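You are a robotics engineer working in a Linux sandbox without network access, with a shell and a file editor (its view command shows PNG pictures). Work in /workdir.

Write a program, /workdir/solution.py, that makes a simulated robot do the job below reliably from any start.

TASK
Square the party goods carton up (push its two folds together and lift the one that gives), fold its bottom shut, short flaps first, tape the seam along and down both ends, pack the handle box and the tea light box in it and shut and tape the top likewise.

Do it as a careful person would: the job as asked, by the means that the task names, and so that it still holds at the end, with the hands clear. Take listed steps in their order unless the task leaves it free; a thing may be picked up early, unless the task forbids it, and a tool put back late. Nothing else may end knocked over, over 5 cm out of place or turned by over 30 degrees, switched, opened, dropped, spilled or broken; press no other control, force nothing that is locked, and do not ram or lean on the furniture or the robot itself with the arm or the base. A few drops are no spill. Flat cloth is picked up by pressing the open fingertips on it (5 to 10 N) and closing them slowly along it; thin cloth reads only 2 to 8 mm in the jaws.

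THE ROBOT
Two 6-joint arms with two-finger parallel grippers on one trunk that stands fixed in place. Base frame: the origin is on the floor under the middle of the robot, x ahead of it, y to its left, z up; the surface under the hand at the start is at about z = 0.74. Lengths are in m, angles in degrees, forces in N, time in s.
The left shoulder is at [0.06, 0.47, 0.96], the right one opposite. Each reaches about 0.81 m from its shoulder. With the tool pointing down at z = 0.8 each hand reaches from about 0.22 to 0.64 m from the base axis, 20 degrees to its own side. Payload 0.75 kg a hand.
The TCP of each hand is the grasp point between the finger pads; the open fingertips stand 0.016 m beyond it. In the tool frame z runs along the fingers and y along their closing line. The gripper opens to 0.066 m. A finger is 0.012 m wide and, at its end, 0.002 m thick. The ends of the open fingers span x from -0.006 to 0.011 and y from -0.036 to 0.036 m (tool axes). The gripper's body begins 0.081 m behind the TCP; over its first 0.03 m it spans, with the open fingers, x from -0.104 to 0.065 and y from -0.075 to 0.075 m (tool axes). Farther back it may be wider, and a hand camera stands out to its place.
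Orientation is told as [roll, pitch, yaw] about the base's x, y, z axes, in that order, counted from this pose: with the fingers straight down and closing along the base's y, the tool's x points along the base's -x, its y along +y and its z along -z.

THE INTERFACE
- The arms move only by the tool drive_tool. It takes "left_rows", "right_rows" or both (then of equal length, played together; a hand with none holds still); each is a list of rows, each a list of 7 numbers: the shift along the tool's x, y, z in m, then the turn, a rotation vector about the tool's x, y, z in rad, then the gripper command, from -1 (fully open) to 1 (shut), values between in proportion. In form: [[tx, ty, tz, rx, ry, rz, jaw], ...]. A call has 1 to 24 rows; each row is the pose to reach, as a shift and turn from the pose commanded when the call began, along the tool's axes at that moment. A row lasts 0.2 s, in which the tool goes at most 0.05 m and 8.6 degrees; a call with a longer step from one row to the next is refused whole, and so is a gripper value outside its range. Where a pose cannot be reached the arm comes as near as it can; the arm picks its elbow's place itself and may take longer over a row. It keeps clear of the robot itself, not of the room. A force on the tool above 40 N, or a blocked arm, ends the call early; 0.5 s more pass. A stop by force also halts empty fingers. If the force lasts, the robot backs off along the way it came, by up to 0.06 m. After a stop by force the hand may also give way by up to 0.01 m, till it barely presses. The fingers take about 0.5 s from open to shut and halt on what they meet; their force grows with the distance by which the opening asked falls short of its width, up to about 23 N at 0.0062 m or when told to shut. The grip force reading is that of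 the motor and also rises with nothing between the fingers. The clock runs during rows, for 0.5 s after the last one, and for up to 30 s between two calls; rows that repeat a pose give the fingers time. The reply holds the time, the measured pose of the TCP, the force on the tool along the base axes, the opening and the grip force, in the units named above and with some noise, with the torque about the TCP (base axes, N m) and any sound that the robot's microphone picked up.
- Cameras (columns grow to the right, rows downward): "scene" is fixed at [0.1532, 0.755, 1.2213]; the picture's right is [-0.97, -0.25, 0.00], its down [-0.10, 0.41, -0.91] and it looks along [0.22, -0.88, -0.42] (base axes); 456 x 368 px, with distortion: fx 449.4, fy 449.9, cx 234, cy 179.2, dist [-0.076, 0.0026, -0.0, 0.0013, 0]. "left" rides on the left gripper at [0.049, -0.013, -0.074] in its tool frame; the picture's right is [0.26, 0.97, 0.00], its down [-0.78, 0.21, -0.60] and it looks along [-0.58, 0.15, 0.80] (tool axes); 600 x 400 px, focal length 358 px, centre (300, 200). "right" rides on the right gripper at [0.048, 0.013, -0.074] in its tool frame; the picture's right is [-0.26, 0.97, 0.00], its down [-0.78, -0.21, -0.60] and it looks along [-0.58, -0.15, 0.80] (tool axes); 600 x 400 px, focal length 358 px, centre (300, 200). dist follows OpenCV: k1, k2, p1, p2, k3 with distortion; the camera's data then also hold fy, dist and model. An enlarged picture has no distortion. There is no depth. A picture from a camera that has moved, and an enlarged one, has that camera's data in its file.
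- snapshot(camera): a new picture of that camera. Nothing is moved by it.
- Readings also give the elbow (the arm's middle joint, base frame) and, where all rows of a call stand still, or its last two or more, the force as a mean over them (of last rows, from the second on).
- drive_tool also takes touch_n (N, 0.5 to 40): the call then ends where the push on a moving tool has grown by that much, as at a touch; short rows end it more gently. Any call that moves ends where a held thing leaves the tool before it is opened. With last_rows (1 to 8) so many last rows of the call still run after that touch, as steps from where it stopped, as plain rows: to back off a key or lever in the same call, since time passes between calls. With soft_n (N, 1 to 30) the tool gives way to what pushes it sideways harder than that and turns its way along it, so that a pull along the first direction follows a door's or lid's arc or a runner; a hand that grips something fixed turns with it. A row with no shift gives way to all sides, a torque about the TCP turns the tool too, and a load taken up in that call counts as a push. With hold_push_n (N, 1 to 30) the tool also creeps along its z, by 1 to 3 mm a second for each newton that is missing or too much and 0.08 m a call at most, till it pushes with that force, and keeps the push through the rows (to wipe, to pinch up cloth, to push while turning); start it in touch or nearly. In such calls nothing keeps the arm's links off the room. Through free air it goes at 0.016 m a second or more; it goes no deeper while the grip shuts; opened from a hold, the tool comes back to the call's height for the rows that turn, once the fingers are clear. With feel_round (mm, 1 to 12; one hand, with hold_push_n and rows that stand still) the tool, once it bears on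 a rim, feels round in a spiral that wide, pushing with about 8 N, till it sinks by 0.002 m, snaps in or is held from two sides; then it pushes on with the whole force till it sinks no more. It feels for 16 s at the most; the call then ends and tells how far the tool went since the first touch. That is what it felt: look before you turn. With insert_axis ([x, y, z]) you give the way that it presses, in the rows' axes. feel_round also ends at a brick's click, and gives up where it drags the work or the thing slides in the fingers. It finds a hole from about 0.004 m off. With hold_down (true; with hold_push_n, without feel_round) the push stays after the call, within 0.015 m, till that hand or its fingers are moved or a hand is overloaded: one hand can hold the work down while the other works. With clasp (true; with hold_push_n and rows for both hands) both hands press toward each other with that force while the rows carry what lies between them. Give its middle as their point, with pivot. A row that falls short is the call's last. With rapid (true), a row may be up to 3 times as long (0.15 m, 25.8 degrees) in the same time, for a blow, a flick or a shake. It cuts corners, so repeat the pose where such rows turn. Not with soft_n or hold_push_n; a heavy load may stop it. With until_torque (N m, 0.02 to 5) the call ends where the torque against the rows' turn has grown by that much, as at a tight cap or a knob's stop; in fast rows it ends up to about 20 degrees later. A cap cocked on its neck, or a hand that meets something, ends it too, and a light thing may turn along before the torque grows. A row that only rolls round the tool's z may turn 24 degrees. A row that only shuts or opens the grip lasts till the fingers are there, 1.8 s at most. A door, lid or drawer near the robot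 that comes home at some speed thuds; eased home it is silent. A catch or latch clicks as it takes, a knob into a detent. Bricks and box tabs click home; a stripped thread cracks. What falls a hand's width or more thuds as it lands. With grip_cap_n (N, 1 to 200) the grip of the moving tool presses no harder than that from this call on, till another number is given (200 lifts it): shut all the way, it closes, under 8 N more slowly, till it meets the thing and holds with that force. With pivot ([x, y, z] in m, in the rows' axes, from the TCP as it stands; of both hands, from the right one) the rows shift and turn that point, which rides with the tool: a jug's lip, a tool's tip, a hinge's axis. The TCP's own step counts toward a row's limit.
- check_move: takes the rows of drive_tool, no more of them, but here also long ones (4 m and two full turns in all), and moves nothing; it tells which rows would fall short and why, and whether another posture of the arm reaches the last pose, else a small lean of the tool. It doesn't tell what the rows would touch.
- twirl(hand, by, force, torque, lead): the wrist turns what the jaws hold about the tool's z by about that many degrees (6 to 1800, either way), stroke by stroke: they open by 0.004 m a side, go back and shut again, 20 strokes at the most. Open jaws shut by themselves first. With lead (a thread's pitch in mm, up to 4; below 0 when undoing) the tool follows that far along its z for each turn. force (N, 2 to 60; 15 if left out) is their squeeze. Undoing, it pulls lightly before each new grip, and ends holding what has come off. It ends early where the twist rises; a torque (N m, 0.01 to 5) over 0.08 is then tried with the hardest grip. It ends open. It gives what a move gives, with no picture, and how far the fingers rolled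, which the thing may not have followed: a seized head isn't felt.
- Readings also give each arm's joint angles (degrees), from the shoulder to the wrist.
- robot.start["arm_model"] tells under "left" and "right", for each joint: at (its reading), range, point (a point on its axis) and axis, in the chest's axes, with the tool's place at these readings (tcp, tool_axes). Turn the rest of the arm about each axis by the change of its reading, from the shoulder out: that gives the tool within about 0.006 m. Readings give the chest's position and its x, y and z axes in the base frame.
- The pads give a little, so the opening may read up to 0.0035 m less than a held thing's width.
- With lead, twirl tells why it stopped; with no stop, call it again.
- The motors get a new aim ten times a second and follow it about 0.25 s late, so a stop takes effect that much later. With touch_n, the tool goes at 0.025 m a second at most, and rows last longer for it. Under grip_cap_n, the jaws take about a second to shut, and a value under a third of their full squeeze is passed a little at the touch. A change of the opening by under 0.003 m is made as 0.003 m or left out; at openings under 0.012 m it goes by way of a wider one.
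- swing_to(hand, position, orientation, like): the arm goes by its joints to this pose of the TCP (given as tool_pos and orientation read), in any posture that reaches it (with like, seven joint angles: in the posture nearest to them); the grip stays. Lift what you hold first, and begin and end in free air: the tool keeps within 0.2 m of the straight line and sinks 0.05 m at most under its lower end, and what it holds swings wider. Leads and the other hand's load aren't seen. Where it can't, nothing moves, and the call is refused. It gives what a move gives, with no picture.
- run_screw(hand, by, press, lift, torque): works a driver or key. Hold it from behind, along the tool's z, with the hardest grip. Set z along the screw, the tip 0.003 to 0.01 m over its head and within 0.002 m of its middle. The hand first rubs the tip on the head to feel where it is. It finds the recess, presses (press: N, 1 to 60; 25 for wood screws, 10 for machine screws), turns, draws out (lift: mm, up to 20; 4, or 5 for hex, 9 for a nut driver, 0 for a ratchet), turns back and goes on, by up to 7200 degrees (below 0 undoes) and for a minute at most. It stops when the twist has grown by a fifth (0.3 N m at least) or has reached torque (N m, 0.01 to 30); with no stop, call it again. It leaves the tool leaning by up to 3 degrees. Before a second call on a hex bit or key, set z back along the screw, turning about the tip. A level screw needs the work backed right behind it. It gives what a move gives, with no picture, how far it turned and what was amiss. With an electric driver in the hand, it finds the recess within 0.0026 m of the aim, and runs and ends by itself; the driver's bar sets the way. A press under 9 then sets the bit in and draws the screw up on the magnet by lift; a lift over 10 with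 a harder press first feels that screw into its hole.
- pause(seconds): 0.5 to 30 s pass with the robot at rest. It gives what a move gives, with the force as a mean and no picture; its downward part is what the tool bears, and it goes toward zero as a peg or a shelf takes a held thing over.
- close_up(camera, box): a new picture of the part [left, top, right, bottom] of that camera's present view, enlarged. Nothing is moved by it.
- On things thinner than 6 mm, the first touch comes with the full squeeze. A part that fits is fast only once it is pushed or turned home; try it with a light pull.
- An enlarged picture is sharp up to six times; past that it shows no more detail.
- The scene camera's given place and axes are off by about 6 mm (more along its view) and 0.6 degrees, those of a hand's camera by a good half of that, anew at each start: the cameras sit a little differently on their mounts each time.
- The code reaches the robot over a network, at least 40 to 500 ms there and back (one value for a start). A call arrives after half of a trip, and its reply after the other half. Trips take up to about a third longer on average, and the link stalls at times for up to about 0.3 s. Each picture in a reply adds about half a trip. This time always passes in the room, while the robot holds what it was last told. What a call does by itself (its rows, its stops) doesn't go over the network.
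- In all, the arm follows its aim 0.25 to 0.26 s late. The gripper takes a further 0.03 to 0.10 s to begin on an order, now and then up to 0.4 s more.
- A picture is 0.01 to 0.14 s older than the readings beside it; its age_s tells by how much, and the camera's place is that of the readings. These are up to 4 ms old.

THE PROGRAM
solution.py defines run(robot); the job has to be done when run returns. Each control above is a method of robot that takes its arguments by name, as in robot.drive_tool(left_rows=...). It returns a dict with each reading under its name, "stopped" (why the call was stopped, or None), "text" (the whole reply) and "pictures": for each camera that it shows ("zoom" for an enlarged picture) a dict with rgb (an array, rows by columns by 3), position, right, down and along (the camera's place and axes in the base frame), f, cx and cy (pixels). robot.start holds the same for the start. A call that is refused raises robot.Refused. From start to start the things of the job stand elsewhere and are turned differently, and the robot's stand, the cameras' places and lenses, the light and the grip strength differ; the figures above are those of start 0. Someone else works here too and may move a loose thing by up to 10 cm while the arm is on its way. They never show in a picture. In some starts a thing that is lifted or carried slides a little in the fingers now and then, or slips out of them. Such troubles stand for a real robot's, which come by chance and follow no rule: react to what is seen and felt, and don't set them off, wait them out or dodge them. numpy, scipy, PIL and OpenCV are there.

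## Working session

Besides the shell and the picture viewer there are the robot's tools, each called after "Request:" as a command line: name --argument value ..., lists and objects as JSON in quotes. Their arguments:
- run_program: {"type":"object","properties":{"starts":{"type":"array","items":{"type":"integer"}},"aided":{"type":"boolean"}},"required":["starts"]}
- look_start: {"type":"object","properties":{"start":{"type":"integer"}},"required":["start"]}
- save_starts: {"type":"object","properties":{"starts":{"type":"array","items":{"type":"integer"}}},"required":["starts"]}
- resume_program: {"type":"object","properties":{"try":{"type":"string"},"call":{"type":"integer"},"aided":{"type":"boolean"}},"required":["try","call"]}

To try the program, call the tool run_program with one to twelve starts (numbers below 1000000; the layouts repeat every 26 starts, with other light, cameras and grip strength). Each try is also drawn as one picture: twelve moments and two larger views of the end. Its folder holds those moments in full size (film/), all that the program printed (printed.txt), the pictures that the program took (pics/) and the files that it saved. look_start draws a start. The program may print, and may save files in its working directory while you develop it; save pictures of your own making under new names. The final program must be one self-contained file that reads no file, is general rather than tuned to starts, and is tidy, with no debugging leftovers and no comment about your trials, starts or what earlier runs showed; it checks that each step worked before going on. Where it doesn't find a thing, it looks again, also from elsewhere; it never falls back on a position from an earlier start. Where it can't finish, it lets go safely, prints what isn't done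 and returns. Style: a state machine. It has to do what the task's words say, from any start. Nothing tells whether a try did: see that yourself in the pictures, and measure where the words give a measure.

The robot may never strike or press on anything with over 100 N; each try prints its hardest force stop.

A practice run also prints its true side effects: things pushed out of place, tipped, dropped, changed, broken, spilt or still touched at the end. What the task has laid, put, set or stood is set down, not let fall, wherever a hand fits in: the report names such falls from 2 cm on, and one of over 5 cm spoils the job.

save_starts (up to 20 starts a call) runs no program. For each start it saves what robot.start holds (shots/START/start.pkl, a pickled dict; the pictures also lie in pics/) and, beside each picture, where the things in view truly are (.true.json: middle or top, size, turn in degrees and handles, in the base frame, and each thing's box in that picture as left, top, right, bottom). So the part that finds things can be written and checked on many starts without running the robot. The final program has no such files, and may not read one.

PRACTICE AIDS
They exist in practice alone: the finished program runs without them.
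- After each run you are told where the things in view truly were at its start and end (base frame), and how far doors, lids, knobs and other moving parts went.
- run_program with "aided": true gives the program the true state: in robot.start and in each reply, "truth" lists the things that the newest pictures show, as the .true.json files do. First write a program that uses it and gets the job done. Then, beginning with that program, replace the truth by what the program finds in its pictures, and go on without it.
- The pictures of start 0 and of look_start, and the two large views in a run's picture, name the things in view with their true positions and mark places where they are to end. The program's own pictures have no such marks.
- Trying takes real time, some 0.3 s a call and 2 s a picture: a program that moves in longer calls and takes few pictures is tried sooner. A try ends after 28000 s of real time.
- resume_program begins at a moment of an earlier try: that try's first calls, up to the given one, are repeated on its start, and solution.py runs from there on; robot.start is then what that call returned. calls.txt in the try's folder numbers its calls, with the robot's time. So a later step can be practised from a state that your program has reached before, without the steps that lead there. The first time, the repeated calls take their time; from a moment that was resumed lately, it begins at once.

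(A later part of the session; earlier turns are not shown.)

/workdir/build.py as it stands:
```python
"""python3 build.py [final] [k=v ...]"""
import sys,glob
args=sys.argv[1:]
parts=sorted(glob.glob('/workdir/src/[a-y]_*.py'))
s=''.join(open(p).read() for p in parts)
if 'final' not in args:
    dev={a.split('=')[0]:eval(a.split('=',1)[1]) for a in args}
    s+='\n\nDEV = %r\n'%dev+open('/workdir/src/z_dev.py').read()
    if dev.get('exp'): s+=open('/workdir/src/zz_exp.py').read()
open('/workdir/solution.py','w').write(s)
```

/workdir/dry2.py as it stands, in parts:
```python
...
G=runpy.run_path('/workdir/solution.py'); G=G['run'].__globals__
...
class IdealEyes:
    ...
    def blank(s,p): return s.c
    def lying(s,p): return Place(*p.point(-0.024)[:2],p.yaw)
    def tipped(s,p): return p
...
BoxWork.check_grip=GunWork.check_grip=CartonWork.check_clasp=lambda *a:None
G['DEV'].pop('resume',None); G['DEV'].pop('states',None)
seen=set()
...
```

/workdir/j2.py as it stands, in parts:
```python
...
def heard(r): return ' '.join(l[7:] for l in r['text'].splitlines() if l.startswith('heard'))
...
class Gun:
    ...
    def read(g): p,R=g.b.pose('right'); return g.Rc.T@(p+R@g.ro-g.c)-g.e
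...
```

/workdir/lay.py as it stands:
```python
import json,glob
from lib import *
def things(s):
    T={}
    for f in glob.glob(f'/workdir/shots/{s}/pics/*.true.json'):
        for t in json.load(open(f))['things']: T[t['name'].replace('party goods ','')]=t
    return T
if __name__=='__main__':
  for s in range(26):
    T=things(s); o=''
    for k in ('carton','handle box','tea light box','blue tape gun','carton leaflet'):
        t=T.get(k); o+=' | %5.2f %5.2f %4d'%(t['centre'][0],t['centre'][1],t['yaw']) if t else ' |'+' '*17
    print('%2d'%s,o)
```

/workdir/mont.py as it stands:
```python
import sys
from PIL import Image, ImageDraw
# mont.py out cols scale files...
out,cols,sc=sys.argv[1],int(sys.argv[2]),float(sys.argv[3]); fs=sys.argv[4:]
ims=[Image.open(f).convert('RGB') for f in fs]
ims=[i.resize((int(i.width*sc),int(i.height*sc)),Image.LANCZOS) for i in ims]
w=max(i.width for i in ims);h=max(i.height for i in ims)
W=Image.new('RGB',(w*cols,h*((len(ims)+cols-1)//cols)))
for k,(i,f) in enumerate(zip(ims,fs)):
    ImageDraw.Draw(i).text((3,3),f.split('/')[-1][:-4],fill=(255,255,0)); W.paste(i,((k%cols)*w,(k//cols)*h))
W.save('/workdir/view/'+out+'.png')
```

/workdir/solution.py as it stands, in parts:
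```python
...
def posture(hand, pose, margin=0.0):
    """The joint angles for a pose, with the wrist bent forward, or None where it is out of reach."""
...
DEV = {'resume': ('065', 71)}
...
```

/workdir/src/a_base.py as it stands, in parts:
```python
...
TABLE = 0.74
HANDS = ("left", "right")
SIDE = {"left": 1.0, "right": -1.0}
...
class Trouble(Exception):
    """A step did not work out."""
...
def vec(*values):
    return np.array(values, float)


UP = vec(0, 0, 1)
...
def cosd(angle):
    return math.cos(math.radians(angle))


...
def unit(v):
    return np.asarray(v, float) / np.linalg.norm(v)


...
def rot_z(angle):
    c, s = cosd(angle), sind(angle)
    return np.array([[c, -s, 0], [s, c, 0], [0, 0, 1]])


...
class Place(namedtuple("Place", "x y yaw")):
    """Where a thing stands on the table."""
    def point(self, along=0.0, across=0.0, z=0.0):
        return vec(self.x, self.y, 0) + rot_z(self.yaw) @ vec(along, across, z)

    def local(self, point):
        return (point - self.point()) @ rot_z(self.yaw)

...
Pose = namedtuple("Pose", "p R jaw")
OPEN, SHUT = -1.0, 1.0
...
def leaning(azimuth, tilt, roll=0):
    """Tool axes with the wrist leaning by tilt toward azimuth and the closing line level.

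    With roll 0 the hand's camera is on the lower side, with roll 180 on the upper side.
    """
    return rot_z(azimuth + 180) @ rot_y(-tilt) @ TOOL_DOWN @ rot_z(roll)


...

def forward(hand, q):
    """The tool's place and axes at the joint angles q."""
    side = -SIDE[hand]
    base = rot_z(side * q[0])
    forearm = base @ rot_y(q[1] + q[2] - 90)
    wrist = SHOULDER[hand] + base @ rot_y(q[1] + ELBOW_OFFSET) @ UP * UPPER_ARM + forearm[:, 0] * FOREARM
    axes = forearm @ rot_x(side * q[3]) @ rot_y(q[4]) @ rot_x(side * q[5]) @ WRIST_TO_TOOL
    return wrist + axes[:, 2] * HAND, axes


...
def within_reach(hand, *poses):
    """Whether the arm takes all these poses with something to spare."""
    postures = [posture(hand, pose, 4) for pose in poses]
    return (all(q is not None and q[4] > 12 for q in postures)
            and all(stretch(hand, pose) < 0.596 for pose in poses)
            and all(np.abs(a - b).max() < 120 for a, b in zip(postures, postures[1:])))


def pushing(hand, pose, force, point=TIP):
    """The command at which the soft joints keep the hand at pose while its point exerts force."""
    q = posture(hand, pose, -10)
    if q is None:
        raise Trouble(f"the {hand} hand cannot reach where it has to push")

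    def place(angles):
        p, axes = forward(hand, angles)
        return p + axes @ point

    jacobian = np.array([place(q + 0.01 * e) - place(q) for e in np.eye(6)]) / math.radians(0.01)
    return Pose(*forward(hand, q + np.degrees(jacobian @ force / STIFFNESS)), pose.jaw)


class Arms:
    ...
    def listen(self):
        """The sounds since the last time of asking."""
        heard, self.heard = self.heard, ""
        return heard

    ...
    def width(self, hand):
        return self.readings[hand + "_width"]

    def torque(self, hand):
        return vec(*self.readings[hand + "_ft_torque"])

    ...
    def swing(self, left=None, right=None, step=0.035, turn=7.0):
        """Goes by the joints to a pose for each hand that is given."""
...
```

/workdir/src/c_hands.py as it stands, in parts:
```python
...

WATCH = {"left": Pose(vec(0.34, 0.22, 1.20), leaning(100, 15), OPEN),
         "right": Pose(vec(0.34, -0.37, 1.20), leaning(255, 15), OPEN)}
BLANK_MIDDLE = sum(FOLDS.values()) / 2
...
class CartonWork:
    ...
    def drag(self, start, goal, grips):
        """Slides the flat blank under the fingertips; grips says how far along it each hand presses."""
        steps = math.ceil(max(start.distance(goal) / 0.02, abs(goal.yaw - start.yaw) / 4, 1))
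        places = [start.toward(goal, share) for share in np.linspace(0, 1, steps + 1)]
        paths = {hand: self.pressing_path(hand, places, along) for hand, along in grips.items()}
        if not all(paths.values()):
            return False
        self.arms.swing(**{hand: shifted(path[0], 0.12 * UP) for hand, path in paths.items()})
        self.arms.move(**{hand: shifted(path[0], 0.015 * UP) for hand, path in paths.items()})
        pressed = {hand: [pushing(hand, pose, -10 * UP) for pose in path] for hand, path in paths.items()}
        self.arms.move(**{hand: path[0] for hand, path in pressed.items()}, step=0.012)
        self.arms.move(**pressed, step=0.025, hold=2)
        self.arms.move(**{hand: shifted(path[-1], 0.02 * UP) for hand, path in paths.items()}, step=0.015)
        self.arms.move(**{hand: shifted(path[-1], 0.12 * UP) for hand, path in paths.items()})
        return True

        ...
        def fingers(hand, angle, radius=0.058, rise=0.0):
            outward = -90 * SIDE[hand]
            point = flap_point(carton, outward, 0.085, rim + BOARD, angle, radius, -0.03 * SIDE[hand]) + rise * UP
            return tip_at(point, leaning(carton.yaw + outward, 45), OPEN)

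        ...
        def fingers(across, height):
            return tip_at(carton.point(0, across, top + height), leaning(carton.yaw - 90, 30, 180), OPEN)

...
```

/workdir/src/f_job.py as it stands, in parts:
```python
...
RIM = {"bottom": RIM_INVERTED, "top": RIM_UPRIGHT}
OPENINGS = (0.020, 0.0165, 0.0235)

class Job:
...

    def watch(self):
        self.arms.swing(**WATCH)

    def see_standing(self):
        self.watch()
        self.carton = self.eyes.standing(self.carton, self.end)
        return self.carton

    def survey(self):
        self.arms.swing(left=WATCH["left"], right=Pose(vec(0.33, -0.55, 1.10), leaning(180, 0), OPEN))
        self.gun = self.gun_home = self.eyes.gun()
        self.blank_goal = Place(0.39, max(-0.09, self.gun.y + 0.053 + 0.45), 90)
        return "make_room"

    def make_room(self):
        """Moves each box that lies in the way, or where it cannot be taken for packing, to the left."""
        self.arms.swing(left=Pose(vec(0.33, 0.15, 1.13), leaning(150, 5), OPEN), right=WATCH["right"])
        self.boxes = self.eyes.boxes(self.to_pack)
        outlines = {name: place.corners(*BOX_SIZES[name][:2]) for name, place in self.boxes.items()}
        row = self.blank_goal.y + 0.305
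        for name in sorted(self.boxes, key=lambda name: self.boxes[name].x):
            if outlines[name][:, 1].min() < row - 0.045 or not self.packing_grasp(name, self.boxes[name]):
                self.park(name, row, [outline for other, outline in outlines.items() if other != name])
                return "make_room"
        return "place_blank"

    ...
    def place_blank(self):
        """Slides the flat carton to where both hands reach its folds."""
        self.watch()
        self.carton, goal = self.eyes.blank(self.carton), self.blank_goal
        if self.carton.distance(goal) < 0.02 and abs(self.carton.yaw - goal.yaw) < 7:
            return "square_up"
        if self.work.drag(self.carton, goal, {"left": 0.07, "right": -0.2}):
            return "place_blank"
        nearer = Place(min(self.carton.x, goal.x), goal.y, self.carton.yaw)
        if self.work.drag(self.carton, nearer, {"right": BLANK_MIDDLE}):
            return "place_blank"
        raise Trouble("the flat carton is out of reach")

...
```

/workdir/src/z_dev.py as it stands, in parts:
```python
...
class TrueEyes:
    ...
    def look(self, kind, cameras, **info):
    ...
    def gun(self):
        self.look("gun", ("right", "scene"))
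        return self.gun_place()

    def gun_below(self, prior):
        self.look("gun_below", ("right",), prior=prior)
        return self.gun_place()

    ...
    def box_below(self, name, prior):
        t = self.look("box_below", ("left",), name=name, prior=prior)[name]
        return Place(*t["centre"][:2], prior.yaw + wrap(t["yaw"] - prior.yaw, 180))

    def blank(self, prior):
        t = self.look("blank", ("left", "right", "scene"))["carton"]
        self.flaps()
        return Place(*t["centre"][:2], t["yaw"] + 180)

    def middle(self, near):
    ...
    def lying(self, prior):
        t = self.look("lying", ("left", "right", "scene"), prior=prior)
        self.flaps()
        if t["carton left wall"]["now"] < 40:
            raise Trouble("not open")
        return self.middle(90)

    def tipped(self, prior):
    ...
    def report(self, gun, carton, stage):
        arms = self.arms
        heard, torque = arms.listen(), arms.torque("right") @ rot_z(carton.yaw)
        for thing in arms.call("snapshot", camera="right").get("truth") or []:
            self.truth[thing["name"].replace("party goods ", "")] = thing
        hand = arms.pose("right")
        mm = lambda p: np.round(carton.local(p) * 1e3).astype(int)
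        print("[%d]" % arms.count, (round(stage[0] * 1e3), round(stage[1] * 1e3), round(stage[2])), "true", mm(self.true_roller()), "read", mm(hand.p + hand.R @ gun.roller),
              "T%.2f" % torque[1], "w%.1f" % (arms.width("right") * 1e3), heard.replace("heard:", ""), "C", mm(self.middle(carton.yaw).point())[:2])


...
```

```bash
cd /workdir; python3 - <<'E'
s=open('src/c_hands.py').read()
old=s[s.index("WATCH = {"):s.index("BLANK_MIDDLE")]
s=s.replace(old,"")
s=s.replace('''        pressed = {hand: [pushing(hand, pose, -10 * UP) for pose in path] for hand, path in paths.items()}
''','''        pressed = {hand: [pushing(hand, pose, -(10 if pose.R[2, 2] < -cosd(16) else 20) * UP) for pose in path]
                   for hand, path in paths.items()}
''')
open('src/c_hands.py','w').write(s)
s=open('src/a_base.py').read()
s=s.replace('''def pushing(hand''','''def viewpoint(hand, target, azimuth=None, distance=0.56):
    """A pose from which the hand's camera sees target between the open fingers."""
    sight = unit(vec(-0.47, 0.12 * SIDE[hand], 0.88))
    camera = vec(0.049, -0.013 * SIDE[hand], -0.074)
    for tilt in range(15, 50, 5):
        axes = leaning(100 * SIDE[hand] if azimuth is None else azimuth, tilt)
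        pose = Pose(target - axes @ (distance * sight + camera), axes, OPEN)
        if within_reach(hand, pose) and pose.p[2] > 1.06:
            return pose
    return RESTING[hand]


def pushing(hand''')
s=s.replace('''def forward(hand, q):''','''RESTING = {hand: Pose(vec(0.30, 0.30 * SIDE[hand], 1.20), leaning(100 * SIDE[hand], 18), OPEN) for hand in HANDS}


def forward(hand, q):''')
open('src/a_base.py','w').write(s)
s=open('src/f_job.py').read()
s=s.replace('''    def watch(self):
        self.arms.swing(**WATCH)

    def see_standing(self):
        self.watch()
''','''    def watch(self, target):
        self.arms.swing(**{hand: viewpoint(hand, target) for hand in HANDS})

    def see_standing(self):
        self.watch(self.carton.point(z=RIM[self.end] - 0.06))
''')
s=s.replace('''self.arms.swing(left=WATCH["left"], right=Pose(vec(0.33, -0.55, 1.10), leaning(180, 0), OPEN))''','''self.arms.swing(left=viewpoint("left", BOX_AREA), right=viewpoint("right", GUN_AREA, 180, 0.5))''')
s=s.replace('''        self.arms.swing(left=Pose(vec(0.33, 0.15, 1.13), leaning(150, 5), OPEN), right=WATCH["right"])
''','''        self.watch(BOX_AREA)
''')
s=s.replace('''        self.watch()
        self.carton, goal = self.eyes.blank(self.carton), self.blank_goal
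''','''        self.watch(self.carton.point(BLANK_MIDDLE, z=TABLE) if self.carton else BLANK_AREA)
        self.carton, goal = self.eyes.blank(self.carton), self.blank_goal
''')
s=s.replace('''        if self.work.drag(self.carton, goal, {"left": 0.07, "right": -0.2}):
            return "place_blank"
''','''        if self.work.drag(self.carton, goal, {"left": 0.07, "right": -0.2}):
            self.carton = goal
            return "place_blank"
''')
s=s.replace('''{"right": BLANK_MIDDLE}):
''','''{"right": BLANK_MIDDLE}):
            self.carton = nearer
''')
s=s.replace('''        self.watch()
        self.carton = self.eyes.lying(self.carton)
''','''        self.watch(self.carton.point(-0.03, z=TABLE + 0.08))
        self.carton, opening = self.eyes.lying(self.carton)
        if opening < 45:
            return "place_blank"
''')
s=s.replace('''OPENINGS =''','''GUN_AREA, BLANK_AREA, BOX_AREA = vec(0.47, -0.61, TABLE), vec(0.40, -0.22, TABLE), vec(0.45, 0.14, TABLE)
OPENINGS =''')
open('src/f_job.py','w').write(s)
s=open('src/z_dev.py').read()
s=s.replace('''        if t["carton left wall"]["now"] < 40:
            raise Trouble("not open")
        return self.middle(90)
''','''        if t["carton left wall"]["now"] < 45:
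            return prior, t["carton left wall"]["now"]
        return self.middle(90), t["carton left wall"]["now"]
''')
s=s.replace('''        self.look("gun", ("right", "scene"))''','''        self.look("gun", ("left", "right", "scene"))''')
s=s.replace('''        self.look("gun_below", ("right",), prior=prior)''','''        self.look("gun_below", ("right", "scene"), prior=prior)''')
s=s.replace('''self.look("box_below", ("left",), name''','''self.look("box_below", ("left", "scene"), name''')
s=s.replace('''        heard, torque = arms.listen(), arms.torque("right") @ rot_z(carton.yaw)
        for thing''','''        heard, torque = arms.listen(), arms.torque("right") @ rot_z(carton.yaw)
        if not DEV.get("roller"):
            hand = arms.pose("right")
            return print("[%d]" % arms.count, (round(stage[0] * 1e3), round(stage[1] * 1e3), round(stage[2])), "read", np.round(carton.local(hand.p + hand.R @ gun.roller) * 1e3).astype(int),
                         "T%.2f" % torque[1], "w%.1f" % (arms.width("right") * 1e3), heard.replace("heard:", ""), file=open("tape.txt", "a"))
        for thing''')
open('src/z_dev.py','w').write(s)
s=open('dry2.py').read()
s=s.replace("def lying(s,p): return Place(*p.point(-0.024)[:2],p.yaw)","def lying(s,p): return Place(*p.point(-0.024)[:2],p.yaw),80")
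open('dry2.py','w').write(s)
E
python3 build.py; python3 dry2.py $(seq 0 25); rm -f tape.txt
```

```text
0 t=711 == [292] finish t=702
1 t=711 == [292] finish t=703
2 t=728 == [299] finish t=719
3 t=728 == [299] finish t=719
4 t=712 == [292] finish t=703
5 t=729 == [299] finish t=719
6 t=663 == [268] finish t=654
7 t=682 == [279] finish t=673
8 t=732 == [300] finish t=723
9 t=720 == [292] finish t=710
10 t=720 == [293] finish t=711
11 t=713 == [293] finish t=704
12 t=713 == [293] finish t=704
13 t=695 == [282] finish t=686
14 t=667 == [268] finish t=658
15 t=715 == [293] finish t=706
16 t=716 == [292] finish t=706
17 t=708 == [292] finish t=699
18 t=667 == [268] finish t=657
19 t=665 == [268] finish t=656
20 t=717 == [294] finish t=708
21 t=709 == [292] finish t=700
22 t=715 == [292] finish t=706
23 t=723 == [293] finish t=713
24 t=714 == [293] finish t=704
25 t=713 == [293] finish t=704
```

Request:
run_program --starts '[13,14,3,21,17,0]' --aided true

```text
start 13: the program crashed; ended at 4 s after 4 calls; force stops 0; side effects: none; picture: runs/068_start13/film.png
truly, at the start (base frame, m): party goods carton middle [0.43, -0.03, 0.742], turned -90.0 degrees; handle box middle [0.366, 0.178, 0.759], turned 103.0 degrees; party goods carton inside top [0.375, -0.03, 0.828], turned -90.0 degrees; tea light box middle [0.586, 0.275, 0.758], turned 90.0 degrees; party goods carton back bottom flap middle [0.326, -0.2, 0.752], turned to 0.0 degrees (shut 90.0, open 0.0); party goods carton front bottom flap middle [0.326, -0.03, 0.742], turned to 0.0 degrees (shut 90.0, open 0.0); party goods carton left bottom flap middle [0.33, 0.005, 0.749], turned to 0.0 degrees (shut 90.0, open 0.0); party goods carton left wall middle [0.43, 0.005, 0.749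], turned to 2.0 degrees (shut 90.0, open 0.0); party goods carton back wall middle [0.43, -0.2, 0.752], turned to 178.0 degrees (shut 90.0, open 0.0); party goods carton left top flap middle [0.53, 0.005, 0.749], turned to 0.0 degrees (shut 90.0, open 0.0); party goods carton back top flap middle [0.534, -0.2, 0.752], turned to 0.0 degrees (shut 90.0, open 0.0); party goods carton front top flap middle [0.534, -0.03, 0.742], turned to 0.0 degrees (shut 90.0, open 0.0)
truly, at the end (base frame, m): party goods carton middle [0.43, -0.03, 0.742], turned -90.0 degrees; handle box middle [0.366, 0.178, 0.759], turned 103.0 degrees; party goods carton inside top [0.375, -0.03, 0.828], turned -90.0 degrees; tea light box middle [0.586, 0.275, 0.758], turned 90.0 degrees; cord end middle [0.337, 0.673, 0.746], turned 180.0 degrees
truly, parts that move: party goods carton back bottom flap turns from 90 (shut) to 0 (open) degrees: 0 at the start, 0 to 0 on the way, 0 at the end; party goods carton front bottom flap turns from 90 (shut) to 0 (open) degrees: 0 at the start, 0 to 0 on the way, 0 at the end; party goods carton left bottom flap turns from 90 (shut) to 0 (open) degrees: 0 at the start, 0 to 0 on the way, 0 at the end; party goods carton left wall turns from 90 (shut) to 0 (open) degrees: 2 at the start, 2 to 2 on the way, 2 at the end; party goods carton back wall turns from 90 (shut) to 0 (open) degrees: 178 at the start, 178 to 178 on the way, 178 at the end; party goods carton left top flap turns from 90 (shut) to 0 (open) degrees: 0 at the start, 0 to 0 on the way, 0 at the end; party goods carton back top flap turns from 90 (shut) to 0 (open) degrees: 0 at the start, 0 to 0 on the way, 0 at the end; party goods carton front top flap turns from 90 (shut) to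 0 (open) degrees: 0 at the start, 0 to 0 on the way, 0 at the end
== [0] survey t=0
Traceback (most recent call last):
  File "solution.py", line 1161, in run
    state = getattr(job, state)()
  File "solution.py", line 851, in survey
    self.gun = self.gun_home = self.eyes.gun()
                               ~~~~~~~~~~~~~^^
  File "solution.py", line 1018, in gun
    return self.gun_place()
           ~~~~~~~~~~~~~~^^
  File "solution.py", line 1013, in gun_place
    g = self.truth["blue tape gun"]
        ~~~~~~~~~~^^^^^^^^^^^^^^^^^
KeyError: 'blue tape gun'

start 14: the program crashed; ended at 5 s after 4 calls; force stops 0; side effects: none; picture: runs/068_start14/film.png
truly, at the start (base frame, m): party goods carton middle [0.442, -0.072, 0.742], turned -72.0 degrees; handle box middle [0.407, 0.299, 0.759], turned 96.0 degrees; party goods carton inside top [0.39, -0.089, 0.828], turned -72.0 degrees; tea light box middle [0.561, 0.269, 0.758], turned 33.0 degrees; party goods carton left bottom flap middle [0.336, -0.07, 0.749], turned to 0.0 degrees (shut 90.0, open 0.0); party goods carton front bottom flap middle [0.343, -0.104, 0.742], turned to 0.0 degrees (shut 90.0, open 0.0); party goods carton left wall middle [0.431, -0.039, 0.749], turned to 2.0 degrees (shut 90.0, open 0.0); party goods carton back bottom flap middle [0.396, -0.266, 0.752], turned to 0.0 degrees (shut 90.0, open 0.0); party goods carton back wall middle [0.495, -0.234, 0.752], turned to 178.0 degrees (shut 90.0, open 0.0); party goods carton left top flap middle [0.526, -0.008, 0.749], turned to 0.0 degrees (shut 90.0, open 0.0); party goods carton front top flap middle [0.541, -0.04, 0.742], turned to 0.0 degrees (shut 90.0, open 0.0); party goods carton back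 top flap middle [0.594, -0.201, 0.752], turned to -0.0 degrees (shut 90.0, open 0.0)
truly, at the end (base frame, m): party goods carton middle [0.442, -0.072, 0.742], turned -72.0 degrees; handle box middle [0.407, 0.299, 0.759], turned 96.0 degrees; party goods carton inside top [0.39, -0.089, 0.828], turned -72.0 degrees; tea light box middle [0.561, 0.269, 0.758], turned 33.0 degrees
truly, parts that move: party goods carton left bottom flap turns from 90 (shut) to 0 (open) degrees: 0 at the start, 0 to 0 on the way, 0 at the end; party goods carton front bottom flap turns from 90 (shut) to 0 (open) degrees: 0 at the start, 0 to 0 on the way, 0 at the end; party goods carton left wall turns from 90 (shut) to 0 (open) degrees: 2 at the start, 2 to 2 on the way, 2 at the end; party goods carton back bottom flap turns from 90 (shut) to 0 (open) degrees: 0 at the start, 0 to 0 on the way, 0 at the end; party goods carton back wall turns from 90 (shut) to 0 (open) degrees: 178 at the start, 178 to 178 on the way, 178 at the end; party goods carton left top flap turns from 90 (shut) to 0 (open) degrees: 0 at the start, 0 to 0 on the way, 0 at the end; party goods carton front top flap turns from 90 (shut) to 0 (open) degrees: 0 at the start, 0 to 0 on the way, 0 at the end; party goods carton back top flap turns from 90 (shut) to 0 (open) degrees: -0 at the start, -0 to -0 on the way, -0 at the end
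== [0] survey t=0
Traceback (most recent call last):
  File "solution.py", line 1161, in run
    state = getattr(job, state)()
  File "solution.py", line 851, in survey
    self.gun = self.gun_home = self.eyes.gun()
                               ~~~~~~~~~~~~~^^
  File "solution.py", line 1018, in gun
    return self.gun_place()
           ~~~~~~~~~~~~~~^^
  File "solution.py", line 1013, in gun_place
    g = self.truth["blue tape gun"]
        ~~~~~~~~~~^^^^^^^^^^^^^^^^^
KeyError: 'blue tape gun'

start 3: the program crashed; ended at 5 s after 4 calls; force stops 0; side effects: none; picture: runs/068_start3/film.png
truly, at the start (base frame, m): party goods carton middle [0.53, -0.24, 0.742], turned -103.0 degrees; handle box middle [0.357, 0.129, 0.759], turned 51.0 degrees; party goods carton inside top [0.477, -0.227, 0.828], turned -103.0 degrees; tea light box middle [0.533, 0.037, 0.758], turned -1.0 degrees; party goods carton front bottom flap middle [0.429, -0.216, 0.742], turned to 0.0 degrees (shut 90.0, open 0.0); party goods carton left bottom flap middle [0.441, -0.183, 0.749], turned to 0.0 degrees (shut 90.0, open 0.0); party goods carton back bottom flap middle [0.39, -0.381, 0.752], turned to 0.0 degrees (shut 90.0, open 0.0); party goods carton right bottom flap middle [0.385, -0.416, 0.745], turned to -0.0 degrees (shut 90.0, open 0.0); party goods carton left wall middle [0.538, -0.206, 0.749], turned to 2.0 degrees (shut 90.0, open 0.0); party goods carton back wall middle [0.491, -0.405, 0.752], turned to 178.0 degrees (shut 90.0, open 0.0); party goods carton left top flap middle [0.635, -0.229, 0.749], turned to 0.0 degrees (shut 90.0, open 0.0); party goods carton front top flap middle [0.631, -0.264, 0.742], turned to 0.0 degrees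 (shut 90.0, open 0.0); party goods carton back top flap middle [0.592, -0.429, 0.752], turned to 0.0 degrees (shut 90.0, open 0.0)
truly, at the end (base frame, m): party goods carton middle [0.53, -0.24, 0.742], turned -103.0 degrees; handle box middle [0.357, 0.129, 0.759], turned 51.0 degrees; party goods carton inside top [0.477, -0.227, 0.828], turned -103.0 degrees; tea light box middle [0.533, 0.037, 0.758], turned -1.0 degrees; small bucket middle [0.51, 0.594, 0.794], turned -102.0 degrees
truly, parts that move: party goods carton front bottom flap turns from 90 (shut) to 0 (open) degrees: 0 at the start, 0 to 0 on the way, 0 at the end; party goods carton left bottom flap turns from 90 (shut) to 0 (open) degrees: 0 at the start, 0 to 0 on the way, 0 at the end; party goods carton back bottom flap turns from 90 (shut) to 0 (open) degrees: 0 at the start, 0 to 0 on the way, 0 at the end; party goods carton right bottom flap turns from 90 (shut) to 0 (open) degrees: -0 at the start, -0 to -0 on the way, -0 at the end; party goods carton left wall turns from 90 (shut) to 0 (open) degrees: 2 at the start, 2 to 2 on the way, 2 at the end; party goods carton back wall turns from 90 (shut) to 0 (open) degrees: 178 at the start, 178 to 178 on the way, 178 at the end; party goods carton left top flap turns from 90 (shut) to 0 (open) degrees: 0 at the start, 0 to 0 on the way, 0 at the end; party goods carton front top flap turns from 90 (shut) to 0 (open) degrees: 0 at the start, 0 to 0 on the way, 0 at the end
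== [0] survey t=0
Traceback (most recent call last):
  File "solution.py", line 1161, in run
    state = getattr(job, state)()
  File "solution.py", line 851, in survey
    self.gun = self.gun_home = self.eyes.gun()
                               ~~~~~~~~~~~~~^^
  File "solution.py", line 1018, in gun
    return self.gun_place()
           ~~~~~~~~~~~~~~^^
  File "solution.py", line 1013, in gun_place
    g = self.truth["blue tape gun"]
        ~~~~~~~~~~^^^^^^^^^^^^^^^^^
KeyError: 'blue tape gun'

start 21: the program crashed; ended at 4 s after 4 calls; force stops 0; side effects: none; picture: runs/068_start21/film.png
truly, at the start (base frame, m): party goods carton middle [0.421, -0.072, 0.742], turned -70.0 degrees; handle box middle [0.527, 0.256, 0.759], turned -52.0 degrees; party goods carton inside top [0.37, -0.091, 0.828], turned -70.0 degrees; tea light box middle [0.654, 0.102, 0.758], turned 23.0 degrees; party goods carton front bottom flap middle [0.324, -0.108, 0.742], turned to 0.0 degrees (shut 90.0, open 0.0); party goods carton left wall middle [0.409, -0.039, 0.749], turned to 2.0 degrees (shut 90.0, open 0.0); party goods carton left bottom flap middle [0.315, -0.074, 0.749], turned to 0.0 degrees (shut 90.0, open 0.0); party goods carton back wall middle [0.48, -0.231, 0.752], turned to 178.0 degrees (shut 90.0, open 0.0); party goods carton back bottom flap middle [0.383, -0.267, 0.752], turned to 0.0 degrees (shut 90.0, open 0.0); party goods carton front top flap middle [0.518, -0.035, 0.742], turned to 0.0 degrees (shut 90.0, open 0.0); party goods carton left top flap middle [0.502, -0.004, 0.749], turned to 0.0 degrees (shut 90.0, open 0.0); party goods carton back top flap middle [0.578, -0.194, 0.752], turned to 0.0 degrees (shut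 90.0, open 0.0); carton leaflet middle [0.78, -0.219, 0.873], turned -91.0 degrees
truly, at the end (base frame, m): party goods carton middle [0.421, -0.072, 0.742], turned -70.0 degrees; handle box middle [0.527, 0.256, 0.759], turned -52.0 degrees; party goods carton inside top [0.37, -0.091, 0.828], turned -70.0 degrees; tea light box middle [0.654, 0.102, 0.758], turned 23.0 degrees; cord end middle [0.341, 0.573, 0.746], turned 0.0 degrees; cord end middle [0.387, 0.573, 0.746], turned 180.0 degrees; small bucket middle [0.56, 0.644, 0.794], turned -102.0 degrees
truly, parts that move: party goods carton front bottom flap turns from 90 (shut) to 0 (open) degrees: 0 at the start, 0 to 0 on the way, 0 at the end; party goods carton left wall turns from 90 (shut) to 0 (open) degrees: 2 at the start, 2 to 2 on the way, 2 at the end; party goods carton left bottom flap turns from 90 (shut) to 0 (open) degrees: 0 at the start, 0 to 0 on the way, 0 at the end; party goods carton back wall turns from 90 (shut) to 0 (open) degrees: 178 at the start, 178 to 178 on the way, 178 at the end; party goods carton back bottom flap turns from 90 (shut) to 0 (open) degrees: 0 at the start, 0 to 0 on the way, 0 at the end; party goods carton front top flap turns from 90 (shut) to 0 (open) degrees: 0 at the start, 0 to 0 on the way, 0 at the end; party goods carton left top flap turns from 90 (shut) to 0 (open) degrees: 0 at the start, 0 to 0 on the way, 0 at the end; party goods carton back top flap turns from 90 (shut) to 0 (open) degrees: 0 at the start, 0 to 0 on the way, 0 at the end
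== [0] survey t=0
Traceback (most recent call last):
  File "solution.py", line 1161, in run
    state = getattr(job, state)()
  File "solution.py", line 851, in survey
    self.gun = self.gun_home = self.eyes.gun()
                               ~~~~~~~~~~~~~^^
  File "solution.py", line 1018, in gun
    return self.gun_place()
           ~~~~~~~~~~~~~~^^
  File "solution.py", line 1013, in gun_place
    g = self.truth["blue tape gun"]
        ~~~~~~~~~~^^^^^^^^^^^^^^^^^
KeyError: 'blue tape gun'

start 17: the program crashed; ended at 5 s after 4 calls; force stops 0; side effects: none; picture: runs/068_start17/film.png
truly, at the start (base frame, m): party goods carton middle [0.404, -0.048, 0.742], turned -80.0 degrees; handle box middle [0.32, 0.164, 0.759], turned 39.0 degrees; party goods carton inside top [0.35, -0.057, 0.828], turned -80.0 degrees; tea light box middle [0.522, 0.239, 0.758], turned -4.0 degrees; party goods carton back bottom flap middle [0.33, -0.233, 0.752], turned to 0.0 degrees (shut 90.0, open 0.0); party goods carton front bottom flap middle [0.302, -0.065, 0.742], turned to 0.0 degrees (shut 90.0, open 0.0); party goods carton left bottom flap middle [0.3, -0.03, 0.749], turned to 0.0 degrees (shut 90.0, open 0.0); party goods carton back wall middle [0.433, -0.216, 0.752], turned to 178.0 degrees (shut 90.0, open 0.0); party goods carton left wall middle [0.398, -0.014, 0.749], turned to 2.0 degrees (shut 90.0, open 0.0); party goods carton back top flap middle [0.535, -0.198, 0.752], turned to 0.0 degrees (shut 90.0, open 0.0); party goods carton front top flap middle [0.507, -0.031, 0.742], turned to 0.0 degrees (shut 90.0, open 0.0); party goods carton left top flap middle [0.497, 0.003, 0.749], turned to 0.0 degrees (shut 90.0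, open 0.0); blue tape gun middle [0.404, -0.501, 0.769], turned 10.0 degrees
truly, at the end (base frame, m): party goods carton middle [0.404, -0.048, 0.742], turned -80.0 degrees; handle box middle [0.32, 0.164, 0.759], turned 39.0 degrees; party goods carton inside top [0.35, -0.057, 0.828], turned -80.0 degrees; tea light box middle [0.522, 0.239, 0.758], turned -4.0 degrees; cord end middle [0.287, 0.673, 0.746], turned 180.0 degrees; cord end middle [0.241, 0.673, 0.746], turned 0.0 degrees; small bucket middle [0.46, 0.744, 0.794], turned -102.0 degrees; party goods carton back bottom flap middle [0.33, -0.233, 0.752], turned to 0.0 degrees (shut 90.0, open 0.0)
truly, parts that move: party goods carton back bottom flap turns from 90 (shut) to 0 (open) degrees: 0 at the start, 0 to 0 on the way, 0 at the end; party goods carton front bottom flap turns from 90 (shut) to 0 (open) degrees: 0 at the start, 0 to 0 on the way, 0 at the end; party goods carton left bottom flap turns from 90 (shut) to 0 (open) degrees: 0 at the start, 0 to 0 on the way, 0 at the end; party goods carton back wall turns from 90 (shut) to 0 (open) degrees: 178 at the start, 178 to 178 on the way, 178 at the end; party goods carton left wall turns from 90 (shut) to 0 (open) degrees: 2 at the start, 2 to 2 on the way, 2 at the end; party goods carton back top flap turns from 90 (shut) to 0 (open) degrees: 0 at the start, 0 to 0 on the way, 0 at the end; party goods carton front top flap turns from 90 (shut) to 0 (open) degrees: 0 at the start, 0 to 0 on the way, 0 at the end; party goods carton left top flap turns from 90 (shut) to 0 (open) degrees: 0 at the start, 0 to 0 on the way, 0 at the end
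== [0] survey t=0
Traceback (most recent call last):
  File "solution.py", line 1161, in run
    state = getattr(job, state)()
  File "solution.py", line 851, in survey
    self.gun = self.gun_home = self.eyes.gun()
                               ~~~~~~~~~~~~~^^
  File "solution.py", line 1018, in gun
    return self.gun_place()
           ~~~~~~~~~~~~~~^^
  File "solution.py", line 1013, in gun_place
    g = self.truth["blue tape gun"]
        ~~~~~~~~~~^^^^^^^^^^^^^^^^^
KeyError: 'blue tape gun'

start 0: the program crashed; ended at 5 s after 4 calls; force stops 0; side effects: none; picture: runs/068_start0/film.png
truly, at the start (base frame, m): party goods carton middle [0.271, -0.126, 0.742], turned -64.0 degrees; handle box middle [0.27, 0.193, 0.759], turned -99.0 degrees; party goods carton inside top [0.222, -0.15, 0.828], turned -64.0 degrees; tea light box middle [0.443, 0.113, 0.758], turned -46.0 degrees; party goods carton left wall middle [0.255, -0.094, 0.749], turned to 2.0 degrees (shut 90.0, open 0.0); party goods carton back wall middle [0.345, -0.279, 0.752], turned to 178.0 degrees (shut 90.0, open 0.0); party goods carton front top flap middle [0.364, -0.08, 0.742], turned to 0.0 degrees (shut 90.0, open 0.0); party goods carton left top flap middle [0.345, -0.051, 0.749], turned to 0.0 degrees (shut 90.0, open 0.0); party goods carton back top flap middle [0.438, -0.233, 0.752], turned to 0.0 degrees (shut 90.0, open 0.0); party goods carton left bottom flap middle [0.165, -0.138, 0.749], turned to 0.0 degrees (shut 90.0, open 0.0); party goods carton back bottom flap middle [0.252, -0.324, 0.752], turned to 0.0 degrees (shut 90.0, open 0.0)
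truly, at the end (base frame, m): party goods carton middle [0.271, -0.126, 0.742], turned -64.0 degrees; handle box middle [0.27, 0.193, 0.759], turned -99.0 degrees; party goods carton inside top [0.222, -0.15, 0.828], turned -64.0 degrees; tea light box middle [0.443, 0.113, 0.758], turned -46.0 degrees; small bucket middle [0.41, 0.644, 0.794], turned -102.0 degrees; party goods carton back wall middle [0.345, -0.279, 0.752], turned to 178.0 degrees (shut 90.0, open 0.0); party goods carton back bottom flap middle [0.252, -0.324, 0.752], turned to 0.0 degrees (shut 90.0, open 0.0)
truly, parts that move: party goods carton left wall turns from 90 (shut) to 0 (open) degrees: 2 at the start, 2 to 2 on the way, 2 at the end; party goods carton back wall turns from 90 (shut) to 0 (open) degrees: 178 at the start, 178 to 178 on the way, 178 at the end; party goods carton front top flap turns from 90 (shut) to 0 (open) degrees: 0 at the start, 0 to 0 on the way, 0 at the end; party goods carton left top flap turns from 90 (shut) to 0 (open) degrees: 0 at the start, 0 to 0 on the way, 0 at the end; party goods carton back top flap turns from 90 (shut) to 0 (open) degrees: 0 at the start, 0 to 0 on the way, 0 at the end; party goods carton left bottom flap turns from 90 (shut) to 0 (open) degrees: 0 at the start, 0 to 0 on the way, 0 at the end; party goods carton back bottom flap turns from 90 (shut) to 0 (open) degrees: 0 at the start, 0 to 0 on the way, 0 at the end
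== [0] survey t=0
Traceback (most recent call last):
  File "solution.py", line 1161, in run
    state = getattr(job, state)()
  File "solution.py", line 851, in survey
    self.gun = self.gun_home = self.eyes.gun()
                               ~~~~~~~~~~~~~^^
  File "solution.py", line 1018, in gun
    return self.gun_place()
           ~~~~~~~~~~~~~~^^
  File "solution.py", line 1013, in gun_place
    g = self.truth["blue tape gun"]
        ~~~~~~~~~~^^^^^^^^^^^^^^^^^
KeyError: 'blue tape gun'
```

```bash
cd /workdir; python3 mont.py a 3 0.7 runs/068_start13/pics/*.png runs/068_start3/pics/*.png runs/068_start17/pics/*.png; cat runs/068_start13/trace.txt; ls runs/068_start13/pics
```

```text
[1] survey:850 l (345 439 1069) d(2 1 -2) F(6 1 2) w66 r (303 -298 1184) d(2 -0 -0) F(6 4 5) w66  
000_left.json
000_left.png
000_right.json
000_right.png
000_scene.json
000_scene.png
002_left.json
002_left.png
003_right.json
003_right.png
004_scene.json
004_scene.png
```

View /workdir/view/a.png

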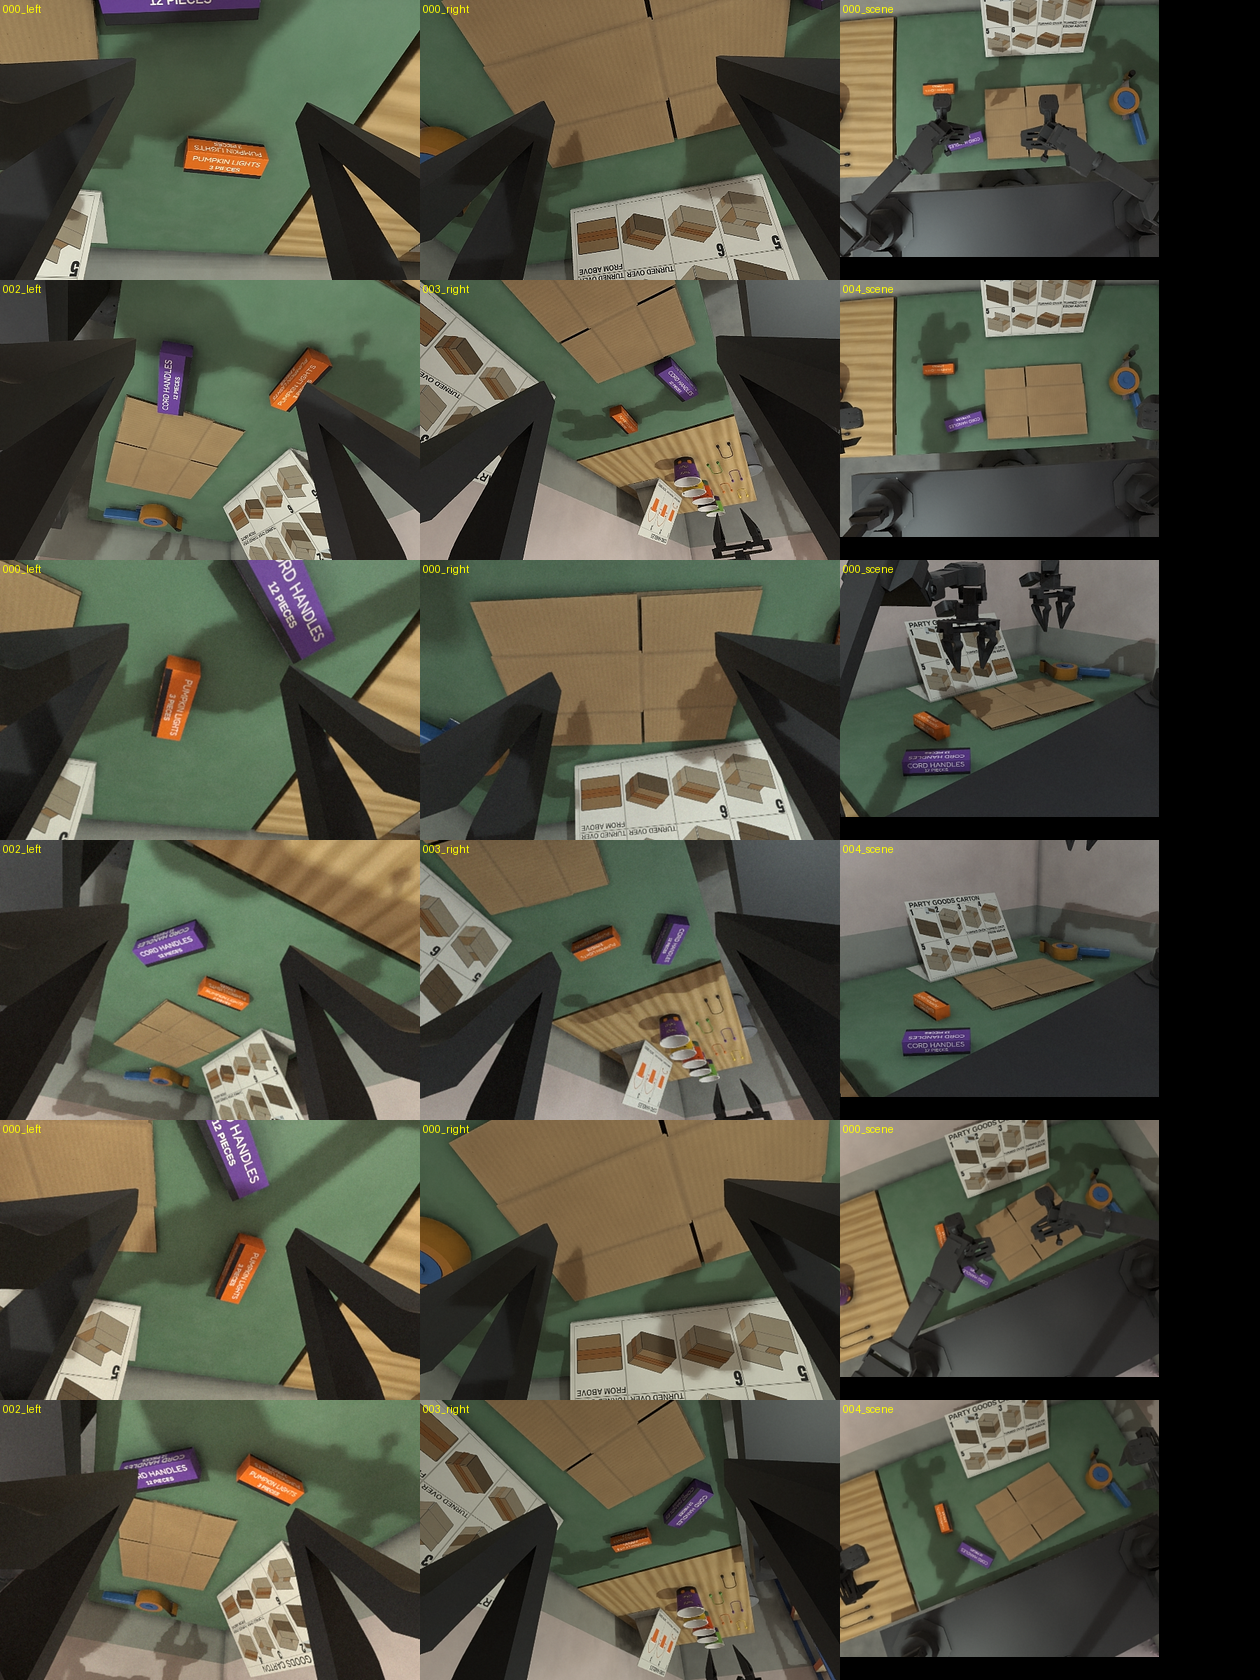

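```bash
cd /workdir; sed -i 's/viewpoint("right", GUN_AREA, 180, 0.5)/viewpoint("right", GUN_AREA, 180)/; s/pose.p\[2\] > 1.06/pose.p[2] > 1.02/' src/f_job.py src/a_base.py; python3 - <<'E'
s=open('/workdir/dry2.py').read()
s=s.replace("G['DEV'].pop('resume',None)","""def vp(*a):
    r=viewpoint(*a)
    if r is RESTING[a[0]]: f.warn.add(f'RESTING {a}')
    return r
G['viewpoint']=vp
G['DEV'].pop('resume',None)""")
open('/workdir/dry2.py','w').write(s)
E
python3 build.py; python3 dry2.py $(seq 0 25) | grep -v finish; rm -f tape.txt; python3 -c "
from solution import *
print(viewpoint('right',GUN_AREA,180))"
```

```text
Pose(p=array([ 0.1565, -0.5561,  1.0871]), R=array([[-0.9659,  0.    ,  0.2588],
       [ 0.    ,  1.    , -0.    ],
       [-0.2588,  0.    , -0.9659]]), jaw=-1.0)
```

```bash
cd /workdir; sed -i 's/viewpoint("right", GUN_AREA, 180)/viewpoint("right", GUN_AREA, 125)/' src/f_job.py; python3 build.py; python3 dry2.py 7 3; rm -f tape.txt; python3 -c "
from solution import *
p=viewpoint('right',GUN_AREA,125); print(p.p,posture('right',p))"
```

```text
7 t=685 == [279] finish t=676
3 t=731 == [299] finish t=722
[ 0.3343 -0.3223  1.0871] [ 37.8298  -9.4098  96.6873 -15.0077  93.3619  92.0288]
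```

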